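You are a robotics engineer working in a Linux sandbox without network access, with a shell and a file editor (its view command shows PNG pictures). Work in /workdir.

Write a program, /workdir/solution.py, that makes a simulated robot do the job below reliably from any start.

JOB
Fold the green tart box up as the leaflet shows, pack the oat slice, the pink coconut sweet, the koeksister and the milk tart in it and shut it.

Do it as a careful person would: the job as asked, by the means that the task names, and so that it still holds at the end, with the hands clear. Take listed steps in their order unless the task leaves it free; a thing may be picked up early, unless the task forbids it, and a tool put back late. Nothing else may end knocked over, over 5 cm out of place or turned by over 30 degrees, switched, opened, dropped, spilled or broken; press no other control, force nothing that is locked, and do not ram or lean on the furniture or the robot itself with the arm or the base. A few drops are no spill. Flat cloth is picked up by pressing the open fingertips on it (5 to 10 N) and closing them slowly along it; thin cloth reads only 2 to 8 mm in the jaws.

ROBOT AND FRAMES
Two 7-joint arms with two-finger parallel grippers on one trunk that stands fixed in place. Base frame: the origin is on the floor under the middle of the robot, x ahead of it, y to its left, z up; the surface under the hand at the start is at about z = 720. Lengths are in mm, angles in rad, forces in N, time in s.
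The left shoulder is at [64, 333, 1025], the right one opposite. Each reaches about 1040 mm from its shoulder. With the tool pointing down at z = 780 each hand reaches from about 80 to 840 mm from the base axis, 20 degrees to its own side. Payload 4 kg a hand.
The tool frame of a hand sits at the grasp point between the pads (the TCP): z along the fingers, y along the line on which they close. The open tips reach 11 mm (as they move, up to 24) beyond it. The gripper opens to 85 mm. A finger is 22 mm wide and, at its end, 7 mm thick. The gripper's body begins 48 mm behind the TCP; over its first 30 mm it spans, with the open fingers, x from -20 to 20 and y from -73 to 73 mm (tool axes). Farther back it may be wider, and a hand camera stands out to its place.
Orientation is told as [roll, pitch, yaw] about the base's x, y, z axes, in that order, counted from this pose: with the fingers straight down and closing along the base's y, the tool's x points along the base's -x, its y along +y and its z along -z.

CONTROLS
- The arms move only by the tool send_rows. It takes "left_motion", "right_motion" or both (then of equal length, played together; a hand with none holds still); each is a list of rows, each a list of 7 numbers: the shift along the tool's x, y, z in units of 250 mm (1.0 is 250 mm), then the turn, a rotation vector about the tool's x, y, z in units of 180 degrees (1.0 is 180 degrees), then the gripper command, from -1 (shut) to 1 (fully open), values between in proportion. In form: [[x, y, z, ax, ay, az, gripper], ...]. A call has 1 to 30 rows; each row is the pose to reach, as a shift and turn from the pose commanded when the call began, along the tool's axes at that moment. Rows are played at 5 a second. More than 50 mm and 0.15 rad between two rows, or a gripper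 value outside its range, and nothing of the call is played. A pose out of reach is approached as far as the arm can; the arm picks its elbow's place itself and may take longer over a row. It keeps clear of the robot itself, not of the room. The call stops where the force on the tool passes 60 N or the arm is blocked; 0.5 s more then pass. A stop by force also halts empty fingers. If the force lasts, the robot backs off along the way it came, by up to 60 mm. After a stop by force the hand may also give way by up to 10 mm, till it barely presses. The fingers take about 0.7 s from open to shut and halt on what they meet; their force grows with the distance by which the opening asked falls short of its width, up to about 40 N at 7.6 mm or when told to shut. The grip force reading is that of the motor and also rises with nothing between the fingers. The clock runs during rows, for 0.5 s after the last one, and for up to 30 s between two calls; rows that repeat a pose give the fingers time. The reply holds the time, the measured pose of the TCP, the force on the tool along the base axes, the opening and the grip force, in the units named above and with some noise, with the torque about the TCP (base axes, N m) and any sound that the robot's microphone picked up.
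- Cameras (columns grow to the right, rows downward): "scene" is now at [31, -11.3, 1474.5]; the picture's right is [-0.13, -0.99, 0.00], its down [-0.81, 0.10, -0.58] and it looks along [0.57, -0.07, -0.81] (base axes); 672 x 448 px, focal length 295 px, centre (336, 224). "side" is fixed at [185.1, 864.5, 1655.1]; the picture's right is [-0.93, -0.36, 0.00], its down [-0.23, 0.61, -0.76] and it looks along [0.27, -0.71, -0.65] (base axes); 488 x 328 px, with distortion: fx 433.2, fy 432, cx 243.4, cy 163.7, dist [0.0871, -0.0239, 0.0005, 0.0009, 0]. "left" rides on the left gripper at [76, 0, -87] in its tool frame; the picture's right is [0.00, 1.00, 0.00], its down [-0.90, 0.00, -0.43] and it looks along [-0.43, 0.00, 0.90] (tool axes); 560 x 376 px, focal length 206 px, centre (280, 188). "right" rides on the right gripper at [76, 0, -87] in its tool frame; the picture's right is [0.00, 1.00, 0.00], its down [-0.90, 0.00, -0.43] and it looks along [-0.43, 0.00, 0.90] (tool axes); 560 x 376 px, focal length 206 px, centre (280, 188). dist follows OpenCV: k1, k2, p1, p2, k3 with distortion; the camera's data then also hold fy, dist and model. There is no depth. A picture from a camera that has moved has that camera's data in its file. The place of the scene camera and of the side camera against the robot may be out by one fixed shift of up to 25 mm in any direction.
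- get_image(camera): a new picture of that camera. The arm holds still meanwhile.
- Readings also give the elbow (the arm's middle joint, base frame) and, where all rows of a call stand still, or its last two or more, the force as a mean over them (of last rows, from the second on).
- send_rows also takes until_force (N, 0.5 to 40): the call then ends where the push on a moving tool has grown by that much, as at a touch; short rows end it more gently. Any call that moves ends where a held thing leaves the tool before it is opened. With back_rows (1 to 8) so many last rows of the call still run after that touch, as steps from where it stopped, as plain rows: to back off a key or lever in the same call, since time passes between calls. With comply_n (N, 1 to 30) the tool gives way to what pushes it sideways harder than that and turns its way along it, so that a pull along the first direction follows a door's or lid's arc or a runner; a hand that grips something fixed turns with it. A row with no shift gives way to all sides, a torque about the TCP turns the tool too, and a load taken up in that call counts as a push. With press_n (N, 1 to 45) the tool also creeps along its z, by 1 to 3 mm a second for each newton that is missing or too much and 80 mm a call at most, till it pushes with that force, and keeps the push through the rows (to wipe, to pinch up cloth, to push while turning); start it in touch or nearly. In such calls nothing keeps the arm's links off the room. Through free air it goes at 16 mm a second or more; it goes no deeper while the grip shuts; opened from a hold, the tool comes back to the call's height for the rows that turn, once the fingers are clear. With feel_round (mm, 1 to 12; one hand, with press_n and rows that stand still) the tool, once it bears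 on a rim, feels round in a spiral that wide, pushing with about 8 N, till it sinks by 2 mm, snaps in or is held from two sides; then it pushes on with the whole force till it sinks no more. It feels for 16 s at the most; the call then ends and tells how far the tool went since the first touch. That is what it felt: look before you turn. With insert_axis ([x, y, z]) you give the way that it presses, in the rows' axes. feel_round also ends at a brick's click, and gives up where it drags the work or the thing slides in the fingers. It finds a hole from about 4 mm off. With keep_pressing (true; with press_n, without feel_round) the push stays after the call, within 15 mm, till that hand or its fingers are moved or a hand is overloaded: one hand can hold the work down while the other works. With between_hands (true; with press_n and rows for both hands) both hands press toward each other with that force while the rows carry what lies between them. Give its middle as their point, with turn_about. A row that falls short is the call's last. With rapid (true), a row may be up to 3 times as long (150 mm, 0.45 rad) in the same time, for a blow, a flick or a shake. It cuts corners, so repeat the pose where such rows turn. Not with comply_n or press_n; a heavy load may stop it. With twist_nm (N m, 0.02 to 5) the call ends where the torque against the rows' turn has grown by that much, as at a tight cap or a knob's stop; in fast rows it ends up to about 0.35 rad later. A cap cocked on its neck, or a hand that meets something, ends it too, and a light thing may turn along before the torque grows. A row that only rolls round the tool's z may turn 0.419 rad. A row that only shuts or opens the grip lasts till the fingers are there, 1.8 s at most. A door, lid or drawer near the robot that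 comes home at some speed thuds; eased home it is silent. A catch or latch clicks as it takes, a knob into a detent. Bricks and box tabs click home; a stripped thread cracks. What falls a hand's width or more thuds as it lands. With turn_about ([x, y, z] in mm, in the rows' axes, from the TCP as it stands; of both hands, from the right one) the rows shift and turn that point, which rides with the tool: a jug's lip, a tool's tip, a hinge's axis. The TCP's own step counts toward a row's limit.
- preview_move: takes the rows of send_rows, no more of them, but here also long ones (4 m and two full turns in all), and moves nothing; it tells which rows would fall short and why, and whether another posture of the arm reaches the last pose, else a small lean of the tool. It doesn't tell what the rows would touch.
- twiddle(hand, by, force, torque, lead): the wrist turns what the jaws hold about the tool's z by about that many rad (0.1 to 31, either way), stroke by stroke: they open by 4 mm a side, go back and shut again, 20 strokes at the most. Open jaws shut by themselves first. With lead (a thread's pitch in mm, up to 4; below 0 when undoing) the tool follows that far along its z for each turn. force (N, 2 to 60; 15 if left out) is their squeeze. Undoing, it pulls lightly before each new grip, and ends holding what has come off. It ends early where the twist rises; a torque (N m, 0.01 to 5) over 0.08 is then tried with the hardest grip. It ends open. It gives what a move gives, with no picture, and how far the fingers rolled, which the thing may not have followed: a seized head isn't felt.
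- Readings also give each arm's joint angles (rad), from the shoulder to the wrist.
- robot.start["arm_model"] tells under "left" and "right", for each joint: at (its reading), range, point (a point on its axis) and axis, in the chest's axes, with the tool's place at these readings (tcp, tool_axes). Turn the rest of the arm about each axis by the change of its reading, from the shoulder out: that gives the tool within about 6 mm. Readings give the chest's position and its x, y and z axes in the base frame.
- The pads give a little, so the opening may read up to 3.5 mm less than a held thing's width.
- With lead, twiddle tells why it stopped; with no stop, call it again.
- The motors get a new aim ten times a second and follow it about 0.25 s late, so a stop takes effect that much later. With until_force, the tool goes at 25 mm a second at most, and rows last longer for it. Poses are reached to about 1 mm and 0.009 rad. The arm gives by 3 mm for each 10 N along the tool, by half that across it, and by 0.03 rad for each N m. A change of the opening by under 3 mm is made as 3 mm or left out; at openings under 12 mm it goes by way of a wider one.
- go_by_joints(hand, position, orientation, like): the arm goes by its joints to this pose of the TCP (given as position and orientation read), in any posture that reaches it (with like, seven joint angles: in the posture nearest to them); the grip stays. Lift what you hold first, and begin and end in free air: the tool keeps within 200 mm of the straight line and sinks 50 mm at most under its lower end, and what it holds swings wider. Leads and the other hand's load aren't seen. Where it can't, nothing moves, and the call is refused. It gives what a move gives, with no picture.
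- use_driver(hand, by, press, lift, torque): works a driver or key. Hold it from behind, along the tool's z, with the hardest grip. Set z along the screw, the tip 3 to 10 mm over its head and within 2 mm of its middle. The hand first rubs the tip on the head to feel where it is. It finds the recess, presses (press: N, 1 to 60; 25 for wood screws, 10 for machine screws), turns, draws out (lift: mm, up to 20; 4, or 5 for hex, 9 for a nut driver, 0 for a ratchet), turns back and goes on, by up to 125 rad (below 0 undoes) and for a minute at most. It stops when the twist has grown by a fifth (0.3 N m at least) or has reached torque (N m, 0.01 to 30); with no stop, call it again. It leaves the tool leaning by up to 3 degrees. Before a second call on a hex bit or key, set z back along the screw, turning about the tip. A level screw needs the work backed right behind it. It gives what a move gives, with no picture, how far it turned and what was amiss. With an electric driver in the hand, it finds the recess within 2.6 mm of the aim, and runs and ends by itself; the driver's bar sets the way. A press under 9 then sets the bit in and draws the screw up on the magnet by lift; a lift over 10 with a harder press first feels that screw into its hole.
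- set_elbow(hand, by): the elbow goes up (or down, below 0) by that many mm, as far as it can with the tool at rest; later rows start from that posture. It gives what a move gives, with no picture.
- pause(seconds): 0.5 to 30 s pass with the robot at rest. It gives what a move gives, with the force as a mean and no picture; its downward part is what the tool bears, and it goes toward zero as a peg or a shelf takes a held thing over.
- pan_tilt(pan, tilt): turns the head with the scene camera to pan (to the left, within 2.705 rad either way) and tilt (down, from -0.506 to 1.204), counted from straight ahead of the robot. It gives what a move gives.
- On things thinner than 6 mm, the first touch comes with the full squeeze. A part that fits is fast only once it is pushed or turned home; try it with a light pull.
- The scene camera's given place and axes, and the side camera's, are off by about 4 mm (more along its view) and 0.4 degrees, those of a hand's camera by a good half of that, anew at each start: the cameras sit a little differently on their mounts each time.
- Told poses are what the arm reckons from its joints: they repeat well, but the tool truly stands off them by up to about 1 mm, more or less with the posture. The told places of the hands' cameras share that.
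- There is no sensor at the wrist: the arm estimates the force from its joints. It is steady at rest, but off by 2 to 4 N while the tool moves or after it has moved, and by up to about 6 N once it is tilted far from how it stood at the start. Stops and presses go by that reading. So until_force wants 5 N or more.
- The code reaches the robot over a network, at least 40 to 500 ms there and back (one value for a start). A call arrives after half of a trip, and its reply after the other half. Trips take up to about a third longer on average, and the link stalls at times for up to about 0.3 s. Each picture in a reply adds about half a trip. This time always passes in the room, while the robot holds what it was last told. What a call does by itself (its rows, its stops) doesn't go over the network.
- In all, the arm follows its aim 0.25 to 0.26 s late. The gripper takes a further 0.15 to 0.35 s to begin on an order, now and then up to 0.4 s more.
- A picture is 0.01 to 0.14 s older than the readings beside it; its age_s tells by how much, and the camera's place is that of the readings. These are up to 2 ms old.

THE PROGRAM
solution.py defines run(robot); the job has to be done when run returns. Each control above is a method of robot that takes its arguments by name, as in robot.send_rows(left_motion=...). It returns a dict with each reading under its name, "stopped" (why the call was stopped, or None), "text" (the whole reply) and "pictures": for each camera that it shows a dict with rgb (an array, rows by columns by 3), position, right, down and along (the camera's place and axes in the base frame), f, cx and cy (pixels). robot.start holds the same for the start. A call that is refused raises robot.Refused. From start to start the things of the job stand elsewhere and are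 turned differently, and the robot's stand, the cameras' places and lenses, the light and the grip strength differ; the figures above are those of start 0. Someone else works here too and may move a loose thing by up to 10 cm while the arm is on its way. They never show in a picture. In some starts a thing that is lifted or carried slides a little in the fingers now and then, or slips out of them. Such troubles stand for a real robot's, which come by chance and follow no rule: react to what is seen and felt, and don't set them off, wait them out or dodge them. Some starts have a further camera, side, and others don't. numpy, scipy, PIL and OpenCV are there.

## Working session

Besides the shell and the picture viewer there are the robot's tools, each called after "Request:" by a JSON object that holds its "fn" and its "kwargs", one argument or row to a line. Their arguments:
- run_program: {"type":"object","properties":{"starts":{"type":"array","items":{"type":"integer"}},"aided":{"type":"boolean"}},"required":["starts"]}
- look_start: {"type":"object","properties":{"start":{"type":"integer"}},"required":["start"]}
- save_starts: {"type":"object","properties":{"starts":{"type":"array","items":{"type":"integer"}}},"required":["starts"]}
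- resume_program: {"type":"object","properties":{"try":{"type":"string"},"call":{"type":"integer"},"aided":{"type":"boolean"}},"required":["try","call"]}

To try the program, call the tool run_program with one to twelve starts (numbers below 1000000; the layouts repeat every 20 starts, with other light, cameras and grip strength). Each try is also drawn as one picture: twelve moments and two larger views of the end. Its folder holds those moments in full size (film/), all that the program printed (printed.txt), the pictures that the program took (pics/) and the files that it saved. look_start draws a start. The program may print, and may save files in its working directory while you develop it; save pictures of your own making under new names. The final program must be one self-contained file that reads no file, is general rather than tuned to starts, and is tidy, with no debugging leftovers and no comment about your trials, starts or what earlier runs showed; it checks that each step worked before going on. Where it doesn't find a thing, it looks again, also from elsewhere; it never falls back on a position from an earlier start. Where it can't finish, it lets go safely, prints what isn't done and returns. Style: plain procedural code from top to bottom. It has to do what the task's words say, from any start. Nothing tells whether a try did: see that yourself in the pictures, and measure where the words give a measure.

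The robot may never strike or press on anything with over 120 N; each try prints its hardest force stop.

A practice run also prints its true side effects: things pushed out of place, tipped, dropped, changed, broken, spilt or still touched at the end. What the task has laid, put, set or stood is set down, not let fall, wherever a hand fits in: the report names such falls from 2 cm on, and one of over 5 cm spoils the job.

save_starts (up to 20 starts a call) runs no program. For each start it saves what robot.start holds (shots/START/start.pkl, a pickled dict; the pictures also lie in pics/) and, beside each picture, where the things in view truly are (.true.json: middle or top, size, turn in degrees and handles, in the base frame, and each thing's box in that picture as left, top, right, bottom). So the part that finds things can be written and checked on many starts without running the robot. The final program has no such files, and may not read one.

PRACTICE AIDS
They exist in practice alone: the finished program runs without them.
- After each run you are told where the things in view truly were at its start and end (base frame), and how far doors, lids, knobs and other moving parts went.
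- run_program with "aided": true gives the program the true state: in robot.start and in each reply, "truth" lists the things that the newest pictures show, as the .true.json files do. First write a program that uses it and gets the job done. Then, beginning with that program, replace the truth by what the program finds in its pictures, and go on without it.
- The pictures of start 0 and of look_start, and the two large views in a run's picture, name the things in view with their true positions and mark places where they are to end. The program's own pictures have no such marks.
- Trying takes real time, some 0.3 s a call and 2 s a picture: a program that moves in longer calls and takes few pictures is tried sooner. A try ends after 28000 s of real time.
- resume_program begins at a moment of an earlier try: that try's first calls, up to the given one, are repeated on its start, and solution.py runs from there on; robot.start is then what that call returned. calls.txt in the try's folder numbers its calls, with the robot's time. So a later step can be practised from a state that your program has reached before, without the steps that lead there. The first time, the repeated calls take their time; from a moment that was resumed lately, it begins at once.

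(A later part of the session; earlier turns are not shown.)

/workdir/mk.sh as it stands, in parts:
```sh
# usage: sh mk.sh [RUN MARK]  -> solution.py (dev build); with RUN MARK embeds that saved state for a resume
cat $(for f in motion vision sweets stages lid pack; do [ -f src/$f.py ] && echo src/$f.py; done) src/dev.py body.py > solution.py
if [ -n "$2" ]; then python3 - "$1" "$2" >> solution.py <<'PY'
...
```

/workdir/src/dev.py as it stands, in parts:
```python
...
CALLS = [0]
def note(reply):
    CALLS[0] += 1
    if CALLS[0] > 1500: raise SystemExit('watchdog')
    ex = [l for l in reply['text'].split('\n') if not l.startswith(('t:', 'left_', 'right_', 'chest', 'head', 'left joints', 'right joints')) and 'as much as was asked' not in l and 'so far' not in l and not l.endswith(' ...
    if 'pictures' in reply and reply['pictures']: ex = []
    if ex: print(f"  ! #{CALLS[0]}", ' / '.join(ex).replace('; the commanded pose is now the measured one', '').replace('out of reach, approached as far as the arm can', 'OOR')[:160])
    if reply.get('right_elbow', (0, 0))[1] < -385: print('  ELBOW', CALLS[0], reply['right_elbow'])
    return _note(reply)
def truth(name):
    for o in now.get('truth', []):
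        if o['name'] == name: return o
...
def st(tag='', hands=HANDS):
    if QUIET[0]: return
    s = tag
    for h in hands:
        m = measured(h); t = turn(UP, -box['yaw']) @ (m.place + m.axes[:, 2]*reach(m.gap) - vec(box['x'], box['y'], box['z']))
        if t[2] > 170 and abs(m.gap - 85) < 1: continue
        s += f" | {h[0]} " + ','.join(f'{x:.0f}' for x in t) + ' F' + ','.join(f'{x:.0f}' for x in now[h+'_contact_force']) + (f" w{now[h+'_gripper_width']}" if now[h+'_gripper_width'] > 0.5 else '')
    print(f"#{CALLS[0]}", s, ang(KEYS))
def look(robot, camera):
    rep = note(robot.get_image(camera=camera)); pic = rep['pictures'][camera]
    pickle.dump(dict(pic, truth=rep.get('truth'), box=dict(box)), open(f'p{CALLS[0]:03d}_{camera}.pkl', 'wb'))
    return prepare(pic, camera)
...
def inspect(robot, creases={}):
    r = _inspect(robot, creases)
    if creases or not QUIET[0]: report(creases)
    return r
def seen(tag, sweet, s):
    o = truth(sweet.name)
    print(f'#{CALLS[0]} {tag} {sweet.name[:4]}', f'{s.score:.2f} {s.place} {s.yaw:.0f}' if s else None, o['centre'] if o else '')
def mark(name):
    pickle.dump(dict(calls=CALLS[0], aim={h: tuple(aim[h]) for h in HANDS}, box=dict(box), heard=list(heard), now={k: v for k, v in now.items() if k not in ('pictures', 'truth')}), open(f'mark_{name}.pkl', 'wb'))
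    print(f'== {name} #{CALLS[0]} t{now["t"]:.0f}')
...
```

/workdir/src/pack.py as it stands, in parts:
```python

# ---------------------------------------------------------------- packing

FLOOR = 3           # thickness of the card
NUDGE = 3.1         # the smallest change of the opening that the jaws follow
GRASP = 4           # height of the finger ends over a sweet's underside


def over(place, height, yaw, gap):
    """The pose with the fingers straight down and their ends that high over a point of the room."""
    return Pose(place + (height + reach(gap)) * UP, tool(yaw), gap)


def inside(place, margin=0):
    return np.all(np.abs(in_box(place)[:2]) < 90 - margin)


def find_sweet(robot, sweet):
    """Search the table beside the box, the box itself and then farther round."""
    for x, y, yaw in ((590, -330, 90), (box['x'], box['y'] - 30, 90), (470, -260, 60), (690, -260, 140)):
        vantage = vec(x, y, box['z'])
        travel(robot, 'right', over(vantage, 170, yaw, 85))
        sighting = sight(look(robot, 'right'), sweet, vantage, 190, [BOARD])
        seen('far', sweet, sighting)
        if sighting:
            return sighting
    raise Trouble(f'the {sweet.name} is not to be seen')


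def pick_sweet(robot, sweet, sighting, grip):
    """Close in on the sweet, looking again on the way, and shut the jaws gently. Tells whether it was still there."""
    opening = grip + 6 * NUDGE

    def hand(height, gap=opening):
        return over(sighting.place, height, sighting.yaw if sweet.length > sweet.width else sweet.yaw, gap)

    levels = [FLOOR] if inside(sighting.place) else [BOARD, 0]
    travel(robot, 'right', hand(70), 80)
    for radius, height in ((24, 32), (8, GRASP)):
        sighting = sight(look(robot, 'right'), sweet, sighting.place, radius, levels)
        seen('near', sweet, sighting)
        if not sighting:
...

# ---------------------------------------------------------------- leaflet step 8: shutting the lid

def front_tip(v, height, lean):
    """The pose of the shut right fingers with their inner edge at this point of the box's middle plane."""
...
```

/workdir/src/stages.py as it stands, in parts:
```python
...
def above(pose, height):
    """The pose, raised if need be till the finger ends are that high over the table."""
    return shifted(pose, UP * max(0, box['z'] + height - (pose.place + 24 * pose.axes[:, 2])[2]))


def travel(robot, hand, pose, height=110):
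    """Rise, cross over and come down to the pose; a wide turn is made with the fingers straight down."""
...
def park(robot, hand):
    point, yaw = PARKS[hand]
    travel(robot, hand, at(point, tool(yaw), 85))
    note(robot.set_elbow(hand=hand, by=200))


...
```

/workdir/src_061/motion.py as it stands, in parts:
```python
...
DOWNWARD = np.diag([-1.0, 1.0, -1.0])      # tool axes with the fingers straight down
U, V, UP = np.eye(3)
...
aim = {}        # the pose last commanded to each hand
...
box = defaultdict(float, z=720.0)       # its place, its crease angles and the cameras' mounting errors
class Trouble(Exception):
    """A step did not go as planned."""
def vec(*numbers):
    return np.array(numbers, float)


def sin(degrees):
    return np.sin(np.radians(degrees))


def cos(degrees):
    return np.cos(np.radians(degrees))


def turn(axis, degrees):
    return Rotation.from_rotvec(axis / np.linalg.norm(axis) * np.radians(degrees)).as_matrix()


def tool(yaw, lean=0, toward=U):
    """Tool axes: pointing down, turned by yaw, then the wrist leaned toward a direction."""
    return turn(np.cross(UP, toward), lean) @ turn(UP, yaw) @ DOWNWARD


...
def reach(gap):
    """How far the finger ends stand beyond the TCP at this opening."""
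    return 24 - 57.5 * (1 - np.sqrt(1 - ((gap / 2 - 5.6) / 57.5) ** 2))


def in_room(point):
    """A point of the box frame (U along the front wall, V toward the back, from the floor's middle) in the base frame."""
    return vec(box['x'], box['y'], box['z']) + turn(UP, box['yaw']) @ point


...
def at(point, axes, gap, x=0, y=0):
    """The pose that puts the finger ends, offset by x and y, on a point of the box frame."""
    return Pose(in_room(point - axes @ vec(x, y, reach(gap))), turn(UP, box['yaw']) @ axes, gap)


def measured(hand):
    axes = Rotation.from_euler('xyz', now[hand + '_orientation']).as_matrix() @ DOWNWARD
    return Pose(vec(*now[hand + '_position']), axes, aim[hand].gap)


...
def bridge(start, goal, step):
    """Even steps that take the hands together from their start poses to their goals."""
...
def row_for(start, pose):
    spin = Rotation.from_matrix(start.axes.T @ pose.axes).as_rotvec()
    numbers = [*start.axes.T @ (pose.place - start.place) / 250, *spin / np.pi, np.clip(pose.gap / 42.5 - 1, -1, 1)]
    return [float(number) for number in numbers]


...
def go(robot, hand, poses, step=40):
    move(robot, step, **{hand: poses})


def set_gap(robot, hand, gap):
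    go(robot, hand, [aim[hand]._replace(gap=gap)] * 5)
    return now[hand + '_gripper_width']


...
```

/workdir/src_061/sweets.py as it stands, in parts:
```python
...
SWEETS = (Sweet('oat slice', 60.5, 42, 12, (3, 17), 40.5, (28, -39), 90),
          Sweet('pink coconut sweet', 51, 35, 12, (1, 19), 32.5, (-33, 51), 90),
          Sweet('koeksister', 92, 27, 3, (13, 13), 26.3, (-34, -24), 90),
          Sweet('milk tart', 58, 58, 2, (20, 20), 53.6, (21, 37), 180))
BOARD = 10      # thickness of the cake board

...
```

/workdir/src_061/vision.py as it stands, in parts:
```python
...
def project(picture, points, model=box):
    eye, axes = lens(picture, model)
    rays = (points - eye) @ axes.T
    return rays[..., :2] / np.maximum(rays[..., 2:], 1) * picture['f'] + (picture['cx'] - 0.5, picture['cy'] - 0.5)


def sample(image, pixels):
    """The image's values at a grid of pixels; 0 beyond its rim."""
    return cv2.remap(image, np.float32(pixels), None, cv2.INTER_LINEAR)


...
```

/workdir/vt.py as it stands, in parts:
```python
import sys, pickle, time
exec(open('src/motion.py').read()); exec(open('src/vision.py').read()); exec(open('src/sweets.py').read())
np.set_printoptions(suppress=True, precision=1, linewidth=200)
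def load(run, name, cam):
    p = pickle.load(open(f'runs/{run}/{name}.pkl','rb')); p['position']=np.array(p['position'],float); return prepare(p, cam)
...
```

View /workdir/v/m.png

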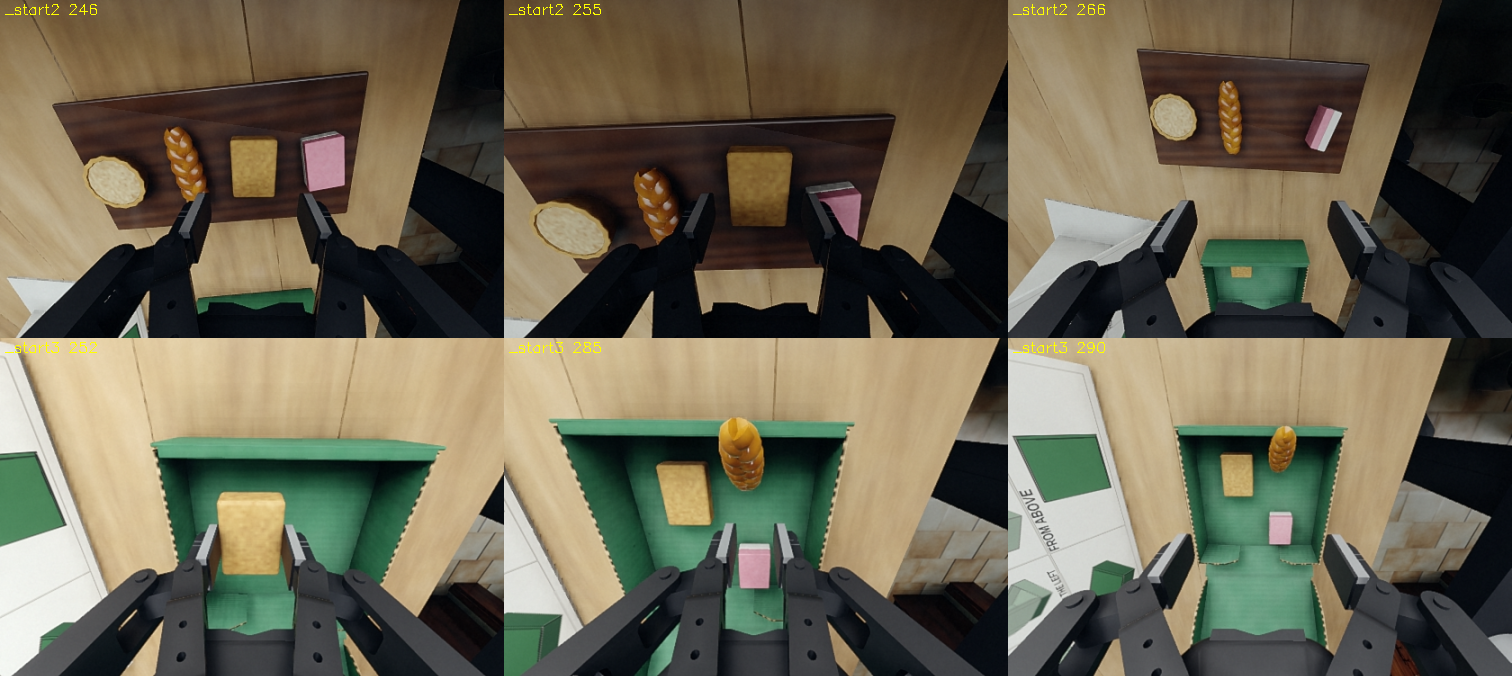

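```bash
cd /workdir
python3 - <<'E'
s=open('src/motion.py').read()
a=s.index('def in_room'); b=s.index('def at(')
s=s[:a]+'''def in_room(points):
    """Points of the box frame in the base frame. From the floor's middle, U runs along the front wall and V backward."""
    return vec(box['x'], box['y'], box['z']) + points @ turn(UP, box['yaw']).T


def in_box(points):
    return (points - vec(box['x'], box['y'], box['z'])) @ turn(UP, box['yaw'])


'''+s[b:]
s=s.replace('''def set_gap(''','''def feel_way(robot, hand, goal, step):
    """Go straight to the goal, unless the hand meets something or loses what it holds. Gives the way left."""
    rows = [row_for(aim[hand], row[hand]) for row in bridge(aim, aim | {hand: goal}, step)][:30]
    stopped = note(robot.send_rows(**{hand + '_motion': rows}, until_force=6))['stopped']
    aim[hand] = measured(hand) if stopped else goal
    return np.linalg.norm(aim[hand].place - goal.place)


def set_gap(''')
s=s.replace("for row in bridge(aim, aim | {hand: goal}, step)][:30]","for row in bridge(aim, aim | {hand: goal}, step)]")
open('src/motion.py','w').write(s)

s=open('src/sweets.py').read()
s=s[:s.index('BOARD = 10')]+'''BOARD, FLOOR = 10, 3        # thickness of the cake board and of the card

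Sighting = namedtuple('Sighting', 'score place yaw pitch')      # the place is the underside's middle, in the box frame


def lie(yaw, pitch):
    """A sweet's axes: along it, across it and up from its underside."""
    return turn(UP, yaw) @ turn(V, pitch)


def sweet_scores(picture, sweet, places, axes, margin):
    """For each place: the share of the sweet's outline that shows as an edge with the right colour inside."""
    def tones(points):
        return sample(picture['tone'], project(picture, in_room(points)))

    angles = np.radians(np.arange(5, 360, 10))
    unit = np.c_[np.cos(angles), np.sin(angles), 0 * angles]
    unit /= np.linalg.norm(unit, sweet.squareness, 1, True)
    half = vec(sweet.length, sweet.width, 1) / 2
    normals = np.sign(unit) * np.abs(unit) ** (sweet.squareness - 1) / half @ axes.T
    normals /= np.linalg.norm(normals, 2, 1, True)
    rim = places[:, None] + unit * half @ axes.T
    facing = np.sum((in_box(picture['position']) - rim) * normals, 2, keepdims=True) > 0
    rim += np.where(facing, *sweet.heights) * axes[:, 2]
    inner, outer = tones(rim - margin * normals), tones(rim + margin * normals)
    contrast = np.tanh(np.linalg.norm(inner - outer, 2, 2) / 0.6) * (inner[..., 0] > 0) * (outer[..., 0] > 0)
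    red, green, blue = cv2.split(tones(places[:, None] + (0.6 * unit[::3] * half + sweet.heights[1] * UP) @ axes.T))
    tinted = blue > green - 0.02 if 'pink' in sweet.name else (blue < green - 0.05) | (green > np.log(255))
    return np.mean(contrast, 1) * np.mean(tinted & (red > green - 0.03), 1)


def match_sweet(pictures, sweet, centre, radius, pitch=0):
    """The best fit of the sweet within the radius of a point and at its height, found from coarse to fine."""
    best, yaws = Sighting(0.0, centre, 90.0, pitch), range(0, 180, 12)
    for spacing, margin, spin in ((4, 4, 6), (1.5, 2.5, 2), (0.5, 1.5, 0)):
        steps = np.arange(-radius, radius + 0.1, spacing)
        places = best.place + vec(*((u, v, 0) for u in steps for v in steps))
        best = best._replace(score=0.0)
        for yaw in yaws if sweet.length > sweet.width or pitch else [90]:
            scores = np.mean([sweet_scores(picture, sweet, places, lie(yaw, pitch), margin) for picture in pictures], 0)
            if scores.max() > best.score:
                best = Sighting(scores.max(), places[scores.argmax()], yaw, pitch)
        radius, yaws = 1.5 * spacing, best.yaw + spin * np.linspace(-1.5, 1.5, 7)
    return best


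def sight(pictures, sweet, centre, radius, stances, least=0.7):
    """The sweet near a point, in one of these stances (height, pitch); None unless it fits well, and best of all four."""
    best = max((match_sweet(pictures, sweet, vec(*centre[:2], height), radius, pitch) for height, pitch in stances),
               key=lambda sighting: sighting.score)
    rivals = [match_sweet(pictures, other, best.place, 12).score for other in SWEETS if other != sweet]
    seen('  fit', sweet, best, max(rivals))
    return best if best.score > max(least, *rivals) else None
'''
open('src/sweets.py','w').write(s)

s=open('src/pack.py').read()
s='''

# ---------------------------------------------------------------- packing

NUDGE = 3.1         # the smallest change of the opening that the jaws follow
GRASP = 1           # height of the finger ends over a sweet's underside


def find_sweet(robot, sweet):
    """Search before the box, in it and farther round, each from two places. Gives the sighting and its neighbours."""
    flat = [(BOARD, 0), (0, 0)]
    leaning = [(1.5 + sweet.length / 2 * abs(sin(pitch)), pitch) for pitch in range(-66, 67, 12)]
    for u, v, yaw, radius, stances in ((0, -300, 90, 150, flat), (0, -60, 90, 130, [(FLOOR, 0), (0, 0)] + leaning),
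                                       (0, -220, 120, 130, flat + leaning), (-120, -280, 90, 150, flat),
                                       (120, -280, 90, 150, flat)):
        pictures = []
        for aside in (-55, 55):
            travel(robot, 'right', at(vec(u, v, 170) + aside * tool(yaw)[:, 1], tool(yaw), 85))
            pictures.append(look(robot, 'right'))
        found = sight(pictures, sweet, (u, v), radius, stances, 0.75)
        if found:
            level = BOARD if found.place[1] < -150 else FLOOR
            others = {other: sight(pictures, other, found.place, 90, [(level, 0)]) for other in SWEETS if other != sweet}
            return found, {other: sighting for other, sighting in others.items() if sighting}
    raise Trouble(f'the {sweet.name} is not to be seen')


def free_grasp(found, opening, neighbours):
    """The shift along and across the sweet that keeps the open fingers best clear of it and of its neighbours."""
    def merit(shift):
        corners = vec(*((x, side * (opening / 2 + y), 0) for x in (-11, 0, 11) for y in (0, 8) for side in (-1, 1)))
        corners = found.place + (corners + shift) @ lie(found.yaw, 0).T
        room = [5, 8 - abs(shift[1])]
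        for other, sighting in neighbours.items():
            beyond = np.abs((corners - sighting.place) @ lie(sighting.yaw, 0))[:, :2] - vec(other.length, other.width) / 2
            room.append(beyond.max(1).min())
        return min(room) - 0.1 * abs(shift[0])

    return max((vec(along, across, 0) for along in (0, -6, 6, -12, 12) for across in (0, -2, 2, -4, 4, -6, 6)), key=merit)


def pick_sweet(robot, sweet, grip):
    """Close in on the sweet, look again and shut the jaws on it gently. Tells whether it got that far."""
    def hand(height, gap, share=1.0):
        middle = found.place + lie(found.yaw, found.pitch) @ (shift * (1, share, 0) + 10 * UP)
        return at(middle + (height - 10) * upward, axes, gap)

    found, neighbours = find_sweet(robot, sweet)
    opening = sweet.grip + 6 * NUDGE
    shift = free_grasp(found, opening, neighbours)
    axes = lie(found.yaw, np.clip(found.pitch, -35, 35)) @ DOWNWARD
    upward = -axes[:, 2]
    travel(robot, 'right', hand(60, opening), 80)
    go(robot, 'right', [hand(32, opening)], 10)
    near = sight([look(robot, 'right')], sweet, found.place, 8, [(found.place[2], found.pitch)])
    if not near or np.linalg.norm(near.place - found.place) > 6 or abs(sin(near.yaw - found.yaw)) > 0.2:
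        return False
    found = found._replace(place=near.place)
    go(robot, 'right', [hand(30, opening)])
    short = feel_way(robot, 'right', hand(GRASP, opening), 2)
    st(f'down {shift} {short:.1f}')
    if short > 3:
        return False
    go(robot, 'right', [hand(GRASP + short, grip + k * NUDGE, max(k - 2, 0) / 4) for k in (5, 4, 3, 2, 1, 0)
                        for _ in range(4)])
    st('grip')
    go(robot, 'right', [hand(GRASP + 15, grip, 0)], 5)
    return found


def in_jaws(robot, sweet):
    """Where the sweet shows between the fingers, if it does."""
    pose = aim['right']
    ends = in_box(pose.place) - reach(pose.gap) * UP
    stances = [(ends[2] - GRASP - slide, pitch) for slide in (0, 6) for pitch in (0, -20, 20)]
    return sight([look(robot, 'right')], sweet, ends, 16, stances, 0.62)


def place_sweet(robot, sweet, clear):
    """Carry the sweet over its place, see how it sits in the jaws and set it down. Tells whether they kept it."""
    grip, spot = aim['right'].gap, vec(*sweet.spot, 0)
    go(robot, 'right', [above(aim['right'], clear), at(spot + clear * UP, tool(sweet.yaw), grip)], 25)
    held = in_jaws(robot, sweet)
    if not held:
        return False
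    spot += (spot - held.place) * (1, 1, 0)
    go(robot, 'right', [at(spot + 62 * UP, tool(sweet.yaw), grip)], 8)
    for _ in range(6):
        short = feel_way(robot, 'right', at(spot + (FLOOR + GRASP) * UP, tool(sweet.yaw), grip), 3)
        if short < 9:
            st(f'set {short:.1f}')
            go(robot, 'right', [at(spot + (FLOOR + GRASP + short) * UP, tool(sweet.yaw), grip + 3 * NUDGE)] * 6)
            go(robot, 'right', [above(aim['right'], 80)], 15)
            return True
        if not in_jaws(robot, sweet):
            go(robot, 'right', [above(aim['right'], 80)], 15)
            return False
    raise Trouble(f'the {sweet.name} does not go down into the box')


def pack_sweet(robot, sweet):
    grip = sweet.grip
    for _ in range(6):
        found = pick_sweet(robot, sweet, grip)
        if not found:
            continue
        if not place_sweet(robot, sweet, 68 + 0.5 * max(abs(found.pitch) - 30, 0)):
            grip = max(grip - 0.7, sweet.grip - 1.4)
            set_gap(robot, 'right', 60)
        if sight([look(robot, 'right')], sweet, sweet.spot, 6, [(FLOOR, 0)]):
            return
    raise Trouble(f'the {sweet.name} could not be put in its place')


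def pack(robot):
    for sweet in SWEETS:
        pack_sweet(robot, sweet)
    park(robot, 'right')
    inspect(robot)
'''+s[s.index('\n\n# ---------------------------------------------------------------- leaflet step 8'):]
open('src/pack.py','w').write(s)
s=open('src/dev.py').read()
a=s.index('def seen('); b=s.index('def mark(')
s=s[:a]+'''def seen(tag, sweet, s, rival):
    o = truth(sweet.name)
    if s.score < 0.45 and not o: return
    print(f'#{CALLS[0]} {tag} {sweet.name[:4]} {s.score:.2f}/{rival:.2f} {s.place} y{s.yaw:.0f} p{s.pitch}', f"true {in_box(vec(*o['centre'])) - (0, 0, o['size'][2] / 2)} t{o['tilt']}" if o else '')
'''+s[b:]
open('src/dev.py','w').write(s)
E
cat > t6.py <<'E'
from vt import *
def seen(tag,sweet,s,r): print(f'  {sweet.name[:4]} {s.score:.2f}/{r:.2f} {s.place} y{s.yaw:.0f} p{s.pitch}')
L=lambda r,n: load(r,f'p{n}_right','right')
sweet=SWEETS[2]
leaning = [(1.5 + sweet.length / 2 * abs(sin(pitch)), pitch) for pitch in range(-66, 67, 12)]
ps=[L('062_start3',n) for n in (290,292,294)]; box.update(ps[0]['box'])
print(in_box(vec(579,-103,761)))
for c in ([0],[0,1],[0,2],[1,2]):
    t=time.time(); sight([ps[k] for k in c],sweet,(0,-60),130,[(3,0),(0,0)]+leaning); print(time.time()-t)
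for r,n,k in (('062_start3',252,0),('062_start3',268,1),('062_start3',285,2),('062_start2',260,0),('062_start2',277,1)):
    p=L(r,n); box.update(p['box']); sight([p],SWEETS[k],SWEETS[k].spot,16,[(62-s,q) for s in (0,6) for q in (0,-20,20)])
E
python3 t6.py
```

```text
[-25.1 -68.5  41. ]Traceback (most recent call last):
  File "/workdir/t6.py", line 9, in <module>
    t=time.time(); sight([ps[k] for k in c],sweet,(0,-60),130,[(3,0),(0,0)]+leaning); print(time.time()-t)
                   ~~~~~^^^^^^^^^^^^^^^^^^^^^^^^^^^^^^^^^^^^^^^^^^^^^^^^^^^^^^^^^^^^
  File "<string>", line 63, in sight
NameError: name 'seen' is not defined. Did you mean: 'sweet'?
```

```bash
cd /workdir; sed -i "s/^from vt import \*/exec(open('vt.py').read())/" t6.py; python3 t6.py
```

```text
[-25.1 -68.5  41. ]
  koek 0.72/0.32 [-24.8 -76.8  38.7] y92 p54
6.1380884647369385
  koek 0.57/0.29 [-27.2 -76.8  38.7] y87 p54
12.752233028411865
  koek 0.58/0.23 [-24.2 -76.8  38.7] y91 p54
12.780128717422485
  koek 0.47/0.22 [ -6.8 -76.8  32.3] y126 p42
12.533961296081543
  oat  0.93/0.48 [ 27.8 -38.2  56. ] y90 p0
  pink 0.91/0.12 [-33.2  51.8  56. ] y90 p0
  koek 0.25/0.50 [-12.8 -43.2  56. ] y62 p-20
  oat  0.83/0.56 [ 29.2 -42.8  62. ] y90 p-20
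  pink 0.15/0.04 [-25.2  62.2  62. ] y5 p20
```

```bash
cd /workdir; nproc; for s in 2 3 4 7; do ls -l --time-style=full-iso runs/062_start$s/pics | sed -n '2p;$p' | awk '{print $7,$9}'; stat -c '%y %n' runs/062_start$s/solution.py runs/062_start$s/film.png; done; for s in 2 3 4 7; do echo "=== $s"; sed -n '1,/== lid/p' runs/062_start$s/log.txt | grep -E "seen|!|over|pressed|waited|seated|wing|pinched|up " | cut -c1-130 | grep -v "seen [0-9.,-]* ([0-9,-]*)$" | awk 'NR>0' | sed 's/ | r [^|]*w9.[0-9]//' | head -40 | tail -32; done | head -70
```

```text
2
00:00:00.000000000 000_left.json
00:00:00.000000000 394_scene.png
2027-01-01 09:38:15.841438396 +0000 runs/062_start2/solution.py
1970-01-01 00:00:00.000000000 +0000 runs/062_start2/film.png
00:00:00.000000000 000_left.json
00:00:00.000000000 377_scene.png
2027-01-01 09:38:16.556399934 +0000 runs/062_start3/solution.py
1970-01-01 00:00:00.000000000 +0000 runs/062_start3/film.png
00:00:00.000000000 000_left.json
00:00:00.000000000 383_right.png
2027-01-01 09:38:16.467714169 +0000 runs/062_start4/solution.py
1970-01-01 00:00:00.000000000 +0000 runs/062_start4/film.png
00:00:00.000000000 000_left.json
00:00:00.000000000 382_right.png
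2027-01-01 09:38:16.042358824 +0000 runs/062_start7/solution.py
1970-01-01 00:00:00.000000000 +0000 runs/062_start7/film.png
=== 2
#44 seen 599.5,-30.5,-0.5 (599,-30,0) rs 80(81)
#68 seen 602.3,-30.5,-0.6 (603,-31,0) ls 84(82)
#94 seen 603.0,-30.0,-0.6 (603,-31,0) lbe 85(86) rbe 84(85)
#120 seen 604.7,-29.8,-0.7 (604,-31,0) lfe 83(85) rfe 88(86)
#141 seen 605.5,-28.5,-0.5 (604,-30,0) fw 50(nan) iw 20(20)
#156 over | l 47,-89,71 F3,0,3 | r -36,-95,16 F-3,-0,0 w10.8 fw=90 iw=122 ls=92 rs=92 wt=55
== over #156 t415
  ! #157 heard: click, click
#157 pressed | l 46,-87,53 F3,1,27 fw=90 iw=99 ls=91 rs=89 wt=81
#158 waited | l 46,-87,52 F3,1,27 fw=90 iw=94 ls=91 rs=89 wt=87
#161 seated | l 46,-87,52 F3,1,26 | r -38,-96,9 F-2,1,0 w24.1 fw=90 iw=90 ls=91 rs=89 wt=91
#171 seen 603.0,-30.1,-0.5 (602,-31,-1) fw 87(89)
#185 pinched | l 0,306,125 F-0,-0,-0 w2.8 l=26 lf=2 rlw=0
#188 up | l 1,51,254 F-0,0,-3 w2.8 | r 2,-93,23 F-2,0,3 w10.5 l=23 lf=-3 rlw=0
#194 seen 602.2,-29.8,-0.5 (602,-30,-1) bw 34(nan) l 12(nan)
#198 wing | l -53,235,146 F-3,1,3 w3.5 l=13 lf=-39 llw=154
#204 seen 602.3,-29.7,-0.6 (602,-30,-1) bw 33(nan) l 12(nan) llw 90(nan) lf -20(-21)
#209 wing | l 55,237,143 F2,2,3 w3.5 l=13 lf=-30 rlw=154
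#215 seen 602.2,-29.7,-0.6 (602,-30,-1) bw 29(nan) l 14(nan) rlw 91(nan) lf -23(-21)
#219 over | l 0,278,136 F2,-3,-1 w2.8 l=10 lf=112 llw=92 rlw=92
#226 seen 602.0,-29.7,-0.5 (602,-30,-1) bw 29(nan) l 12(nan) lf 67(66)
#241 seen 602.7,-29.9,-0.4 (602,-30,0) bw 40(nan) l 17(15) lf 65(66) llw 91(92) rlw 90(92)
=== 3
#44 seen 600.2,-33.7,-0.4 (599,-30,0) rs 82(81)
#68 seen 602.1,-31.2,-0.7 (602,-30,-1) ls 83(82)
#94 seen 602.6,-31.4,-0.7 (603,-30,-1) lbe 85(87) rbe 82(86)
#120 seen 604.0,-32.5,-1.0 (603,-30,-1) lfe 87(85) rfe 90(85)
#141 seen 604.7,-31.6,-0.7 (604,-29,-1) fw 54(nan) iw 12(14)
#156 over | l 47,-89,70 F4,3,2 | r -36,-95,16 F-3,0,4 w10.8 fw=90 iw=122 ls=92 rs=92 wt=55
== over #156 t402
  ! #157 heard: click, click
#157 pressed | l 46,-87,53 F2,4,28 fw=90 iw=97 ls=91 rs=89 wt=83
#158 waited | l 46,-86,52 F2,3,27 fw=90 iw=90 ls=91 rs=89 wt=91
#161 seated | l 45,-86,52 F2,3,27 | r -36,-96,10 F0,2,2 w24.0 fw=90 iw=88 ls=91 rs=90 wt=93
#171 seen 604.5,-34.7,-0.3 (603,-34,0) fw 88(90)
#185 pinched | l -0,306,125 F2,1,-2 w2.8 l=27 lf=2 rlw=0
#188 up | l -0,51,254 F0,2,-3 w2.8 | r 4,-92,22 F0,-1,5 w10.4 l=23 lf=-4 rlw=0
#194 seen 602.5,-32.6,-0.6 (604,-34,0) bw 36(nan) l 10(nan)
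#198 wing | l -53,232,149 F-1,3,1 w4.0 l=13 lf=-35 llw=154
#204 seen 602.3,-32.4,-0.5 (603,-34,0) bw 37(nan) l 9(nan) llw 93(nan) lf -15(-18)
#209 wing | l 55,234,148 F1,1,0 w4.0 l=14 lf=-29 rlw=153
#215 seen 602.3,-32.6,-0.4 (603,-34,0) bw 31(nan) l 16(nan) rlw 94(nan) lf -25(-18)
#219 over | l 0,269,149 F-2,1,-2 w3.2 l=10 lf=113 llw=91 rlw=91
#226 seen 602.1,-32.3,-0.5 (603,-34,0) bw 35(nan) l 11(nan) lf 123(66)
#240 seen 604.3,-34.6,-0.1 (603,-34,0) bw 37(nan) l 20(13) lf 62(66) llw 89(91) rlw 90(91)
=== 4
#44 seen 597.7,-30.4,-0.4 (598,-29,-1) rs 83(81)
#68 seen 597.7,-29.9,-0.6 (599,-30,-1) ls 84(82)
#94 seen 597.1,-29.7,-0.7 (599,-30,-1) lbe 86(86) rbe 82(86)
#120 seen 598.0,-30.2,-0.4 (599,-30,-1) lfe 84(86) rfe 90(86)
#141 seen 598.0,-28.7,-0.4 (599,-28,0) fw 53(nan) iw 16(18)
#156 over | l 47,-90,72 F5,-1,5 | r -35,-94,17 F-4,0,4 w10.4 fw=90 iw=122 ls=92 rs=92 wt=56
== over #156 t396
#157 pressed | l 47,-89,54 F8,-6,26 fw=90 iw=111 ls=92 rs=91 wt=69
  ! #158 heard: click, click
#158 waited | l 46,-88,53 F8,-5,26 fw=90 iw=100 ls=91 rs=91 wt=81
#161 seated | l 46,-87,51 F4,-1,26 | r -38,-94,11 F-1,-2,1 w23.9 fw=90 iw=87 ls=91 rs=91 wt=93
#171 seen 595.4,-28.8,-0.2 (597,-29,0) fw 88(90)
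#185 pinched | l -0,306,125 F0,-1,1 w2.9 l=27 lf=2 llw=0
#188 up | l 0,51,254 F0,2,-3 w2.9 | r -0,-92,23 F-1,-2,3 w10.4 l=22 lf=-4 llw=0
#194 seen 596.5,-25.4,0.0 (597,-28,0) bw 36(nan) l 11(nan)
#198 wing | l -54,232,149 F-1,0,3 w3.6 l=12 lf=-34 llw=155
#204 seen 596.3,-25.4,0.1 (597,-28,0) bw 35(nan) l 10(nan) llw 93(nan) lf -15(-17)
#209 wing | l 56,236,146 F3,-0,2 w3.6 l=13 lf=-29 rlw=155
#215 seen 596.1,-25.3,0.3 (597,-28,0) bw 32(nan) l 14(nan) rlw 93(nan) lf -21(-17)
#219 over | l -0,271,146 F-1,-3,-2 w2.9 l=10 lf=113 llw=92 rlw=92
#226 seen 596.5,-25.1,0.1 (597,-28,0) bw 33(nan) l 12(nan) lf 121(66)
#241 seen 595.4,-28.0,-0.1 (597,-28,0) bw 40(nan) l 15(13) lf 6(66) llw 93(92) rlw 91(92)
=== 7
```

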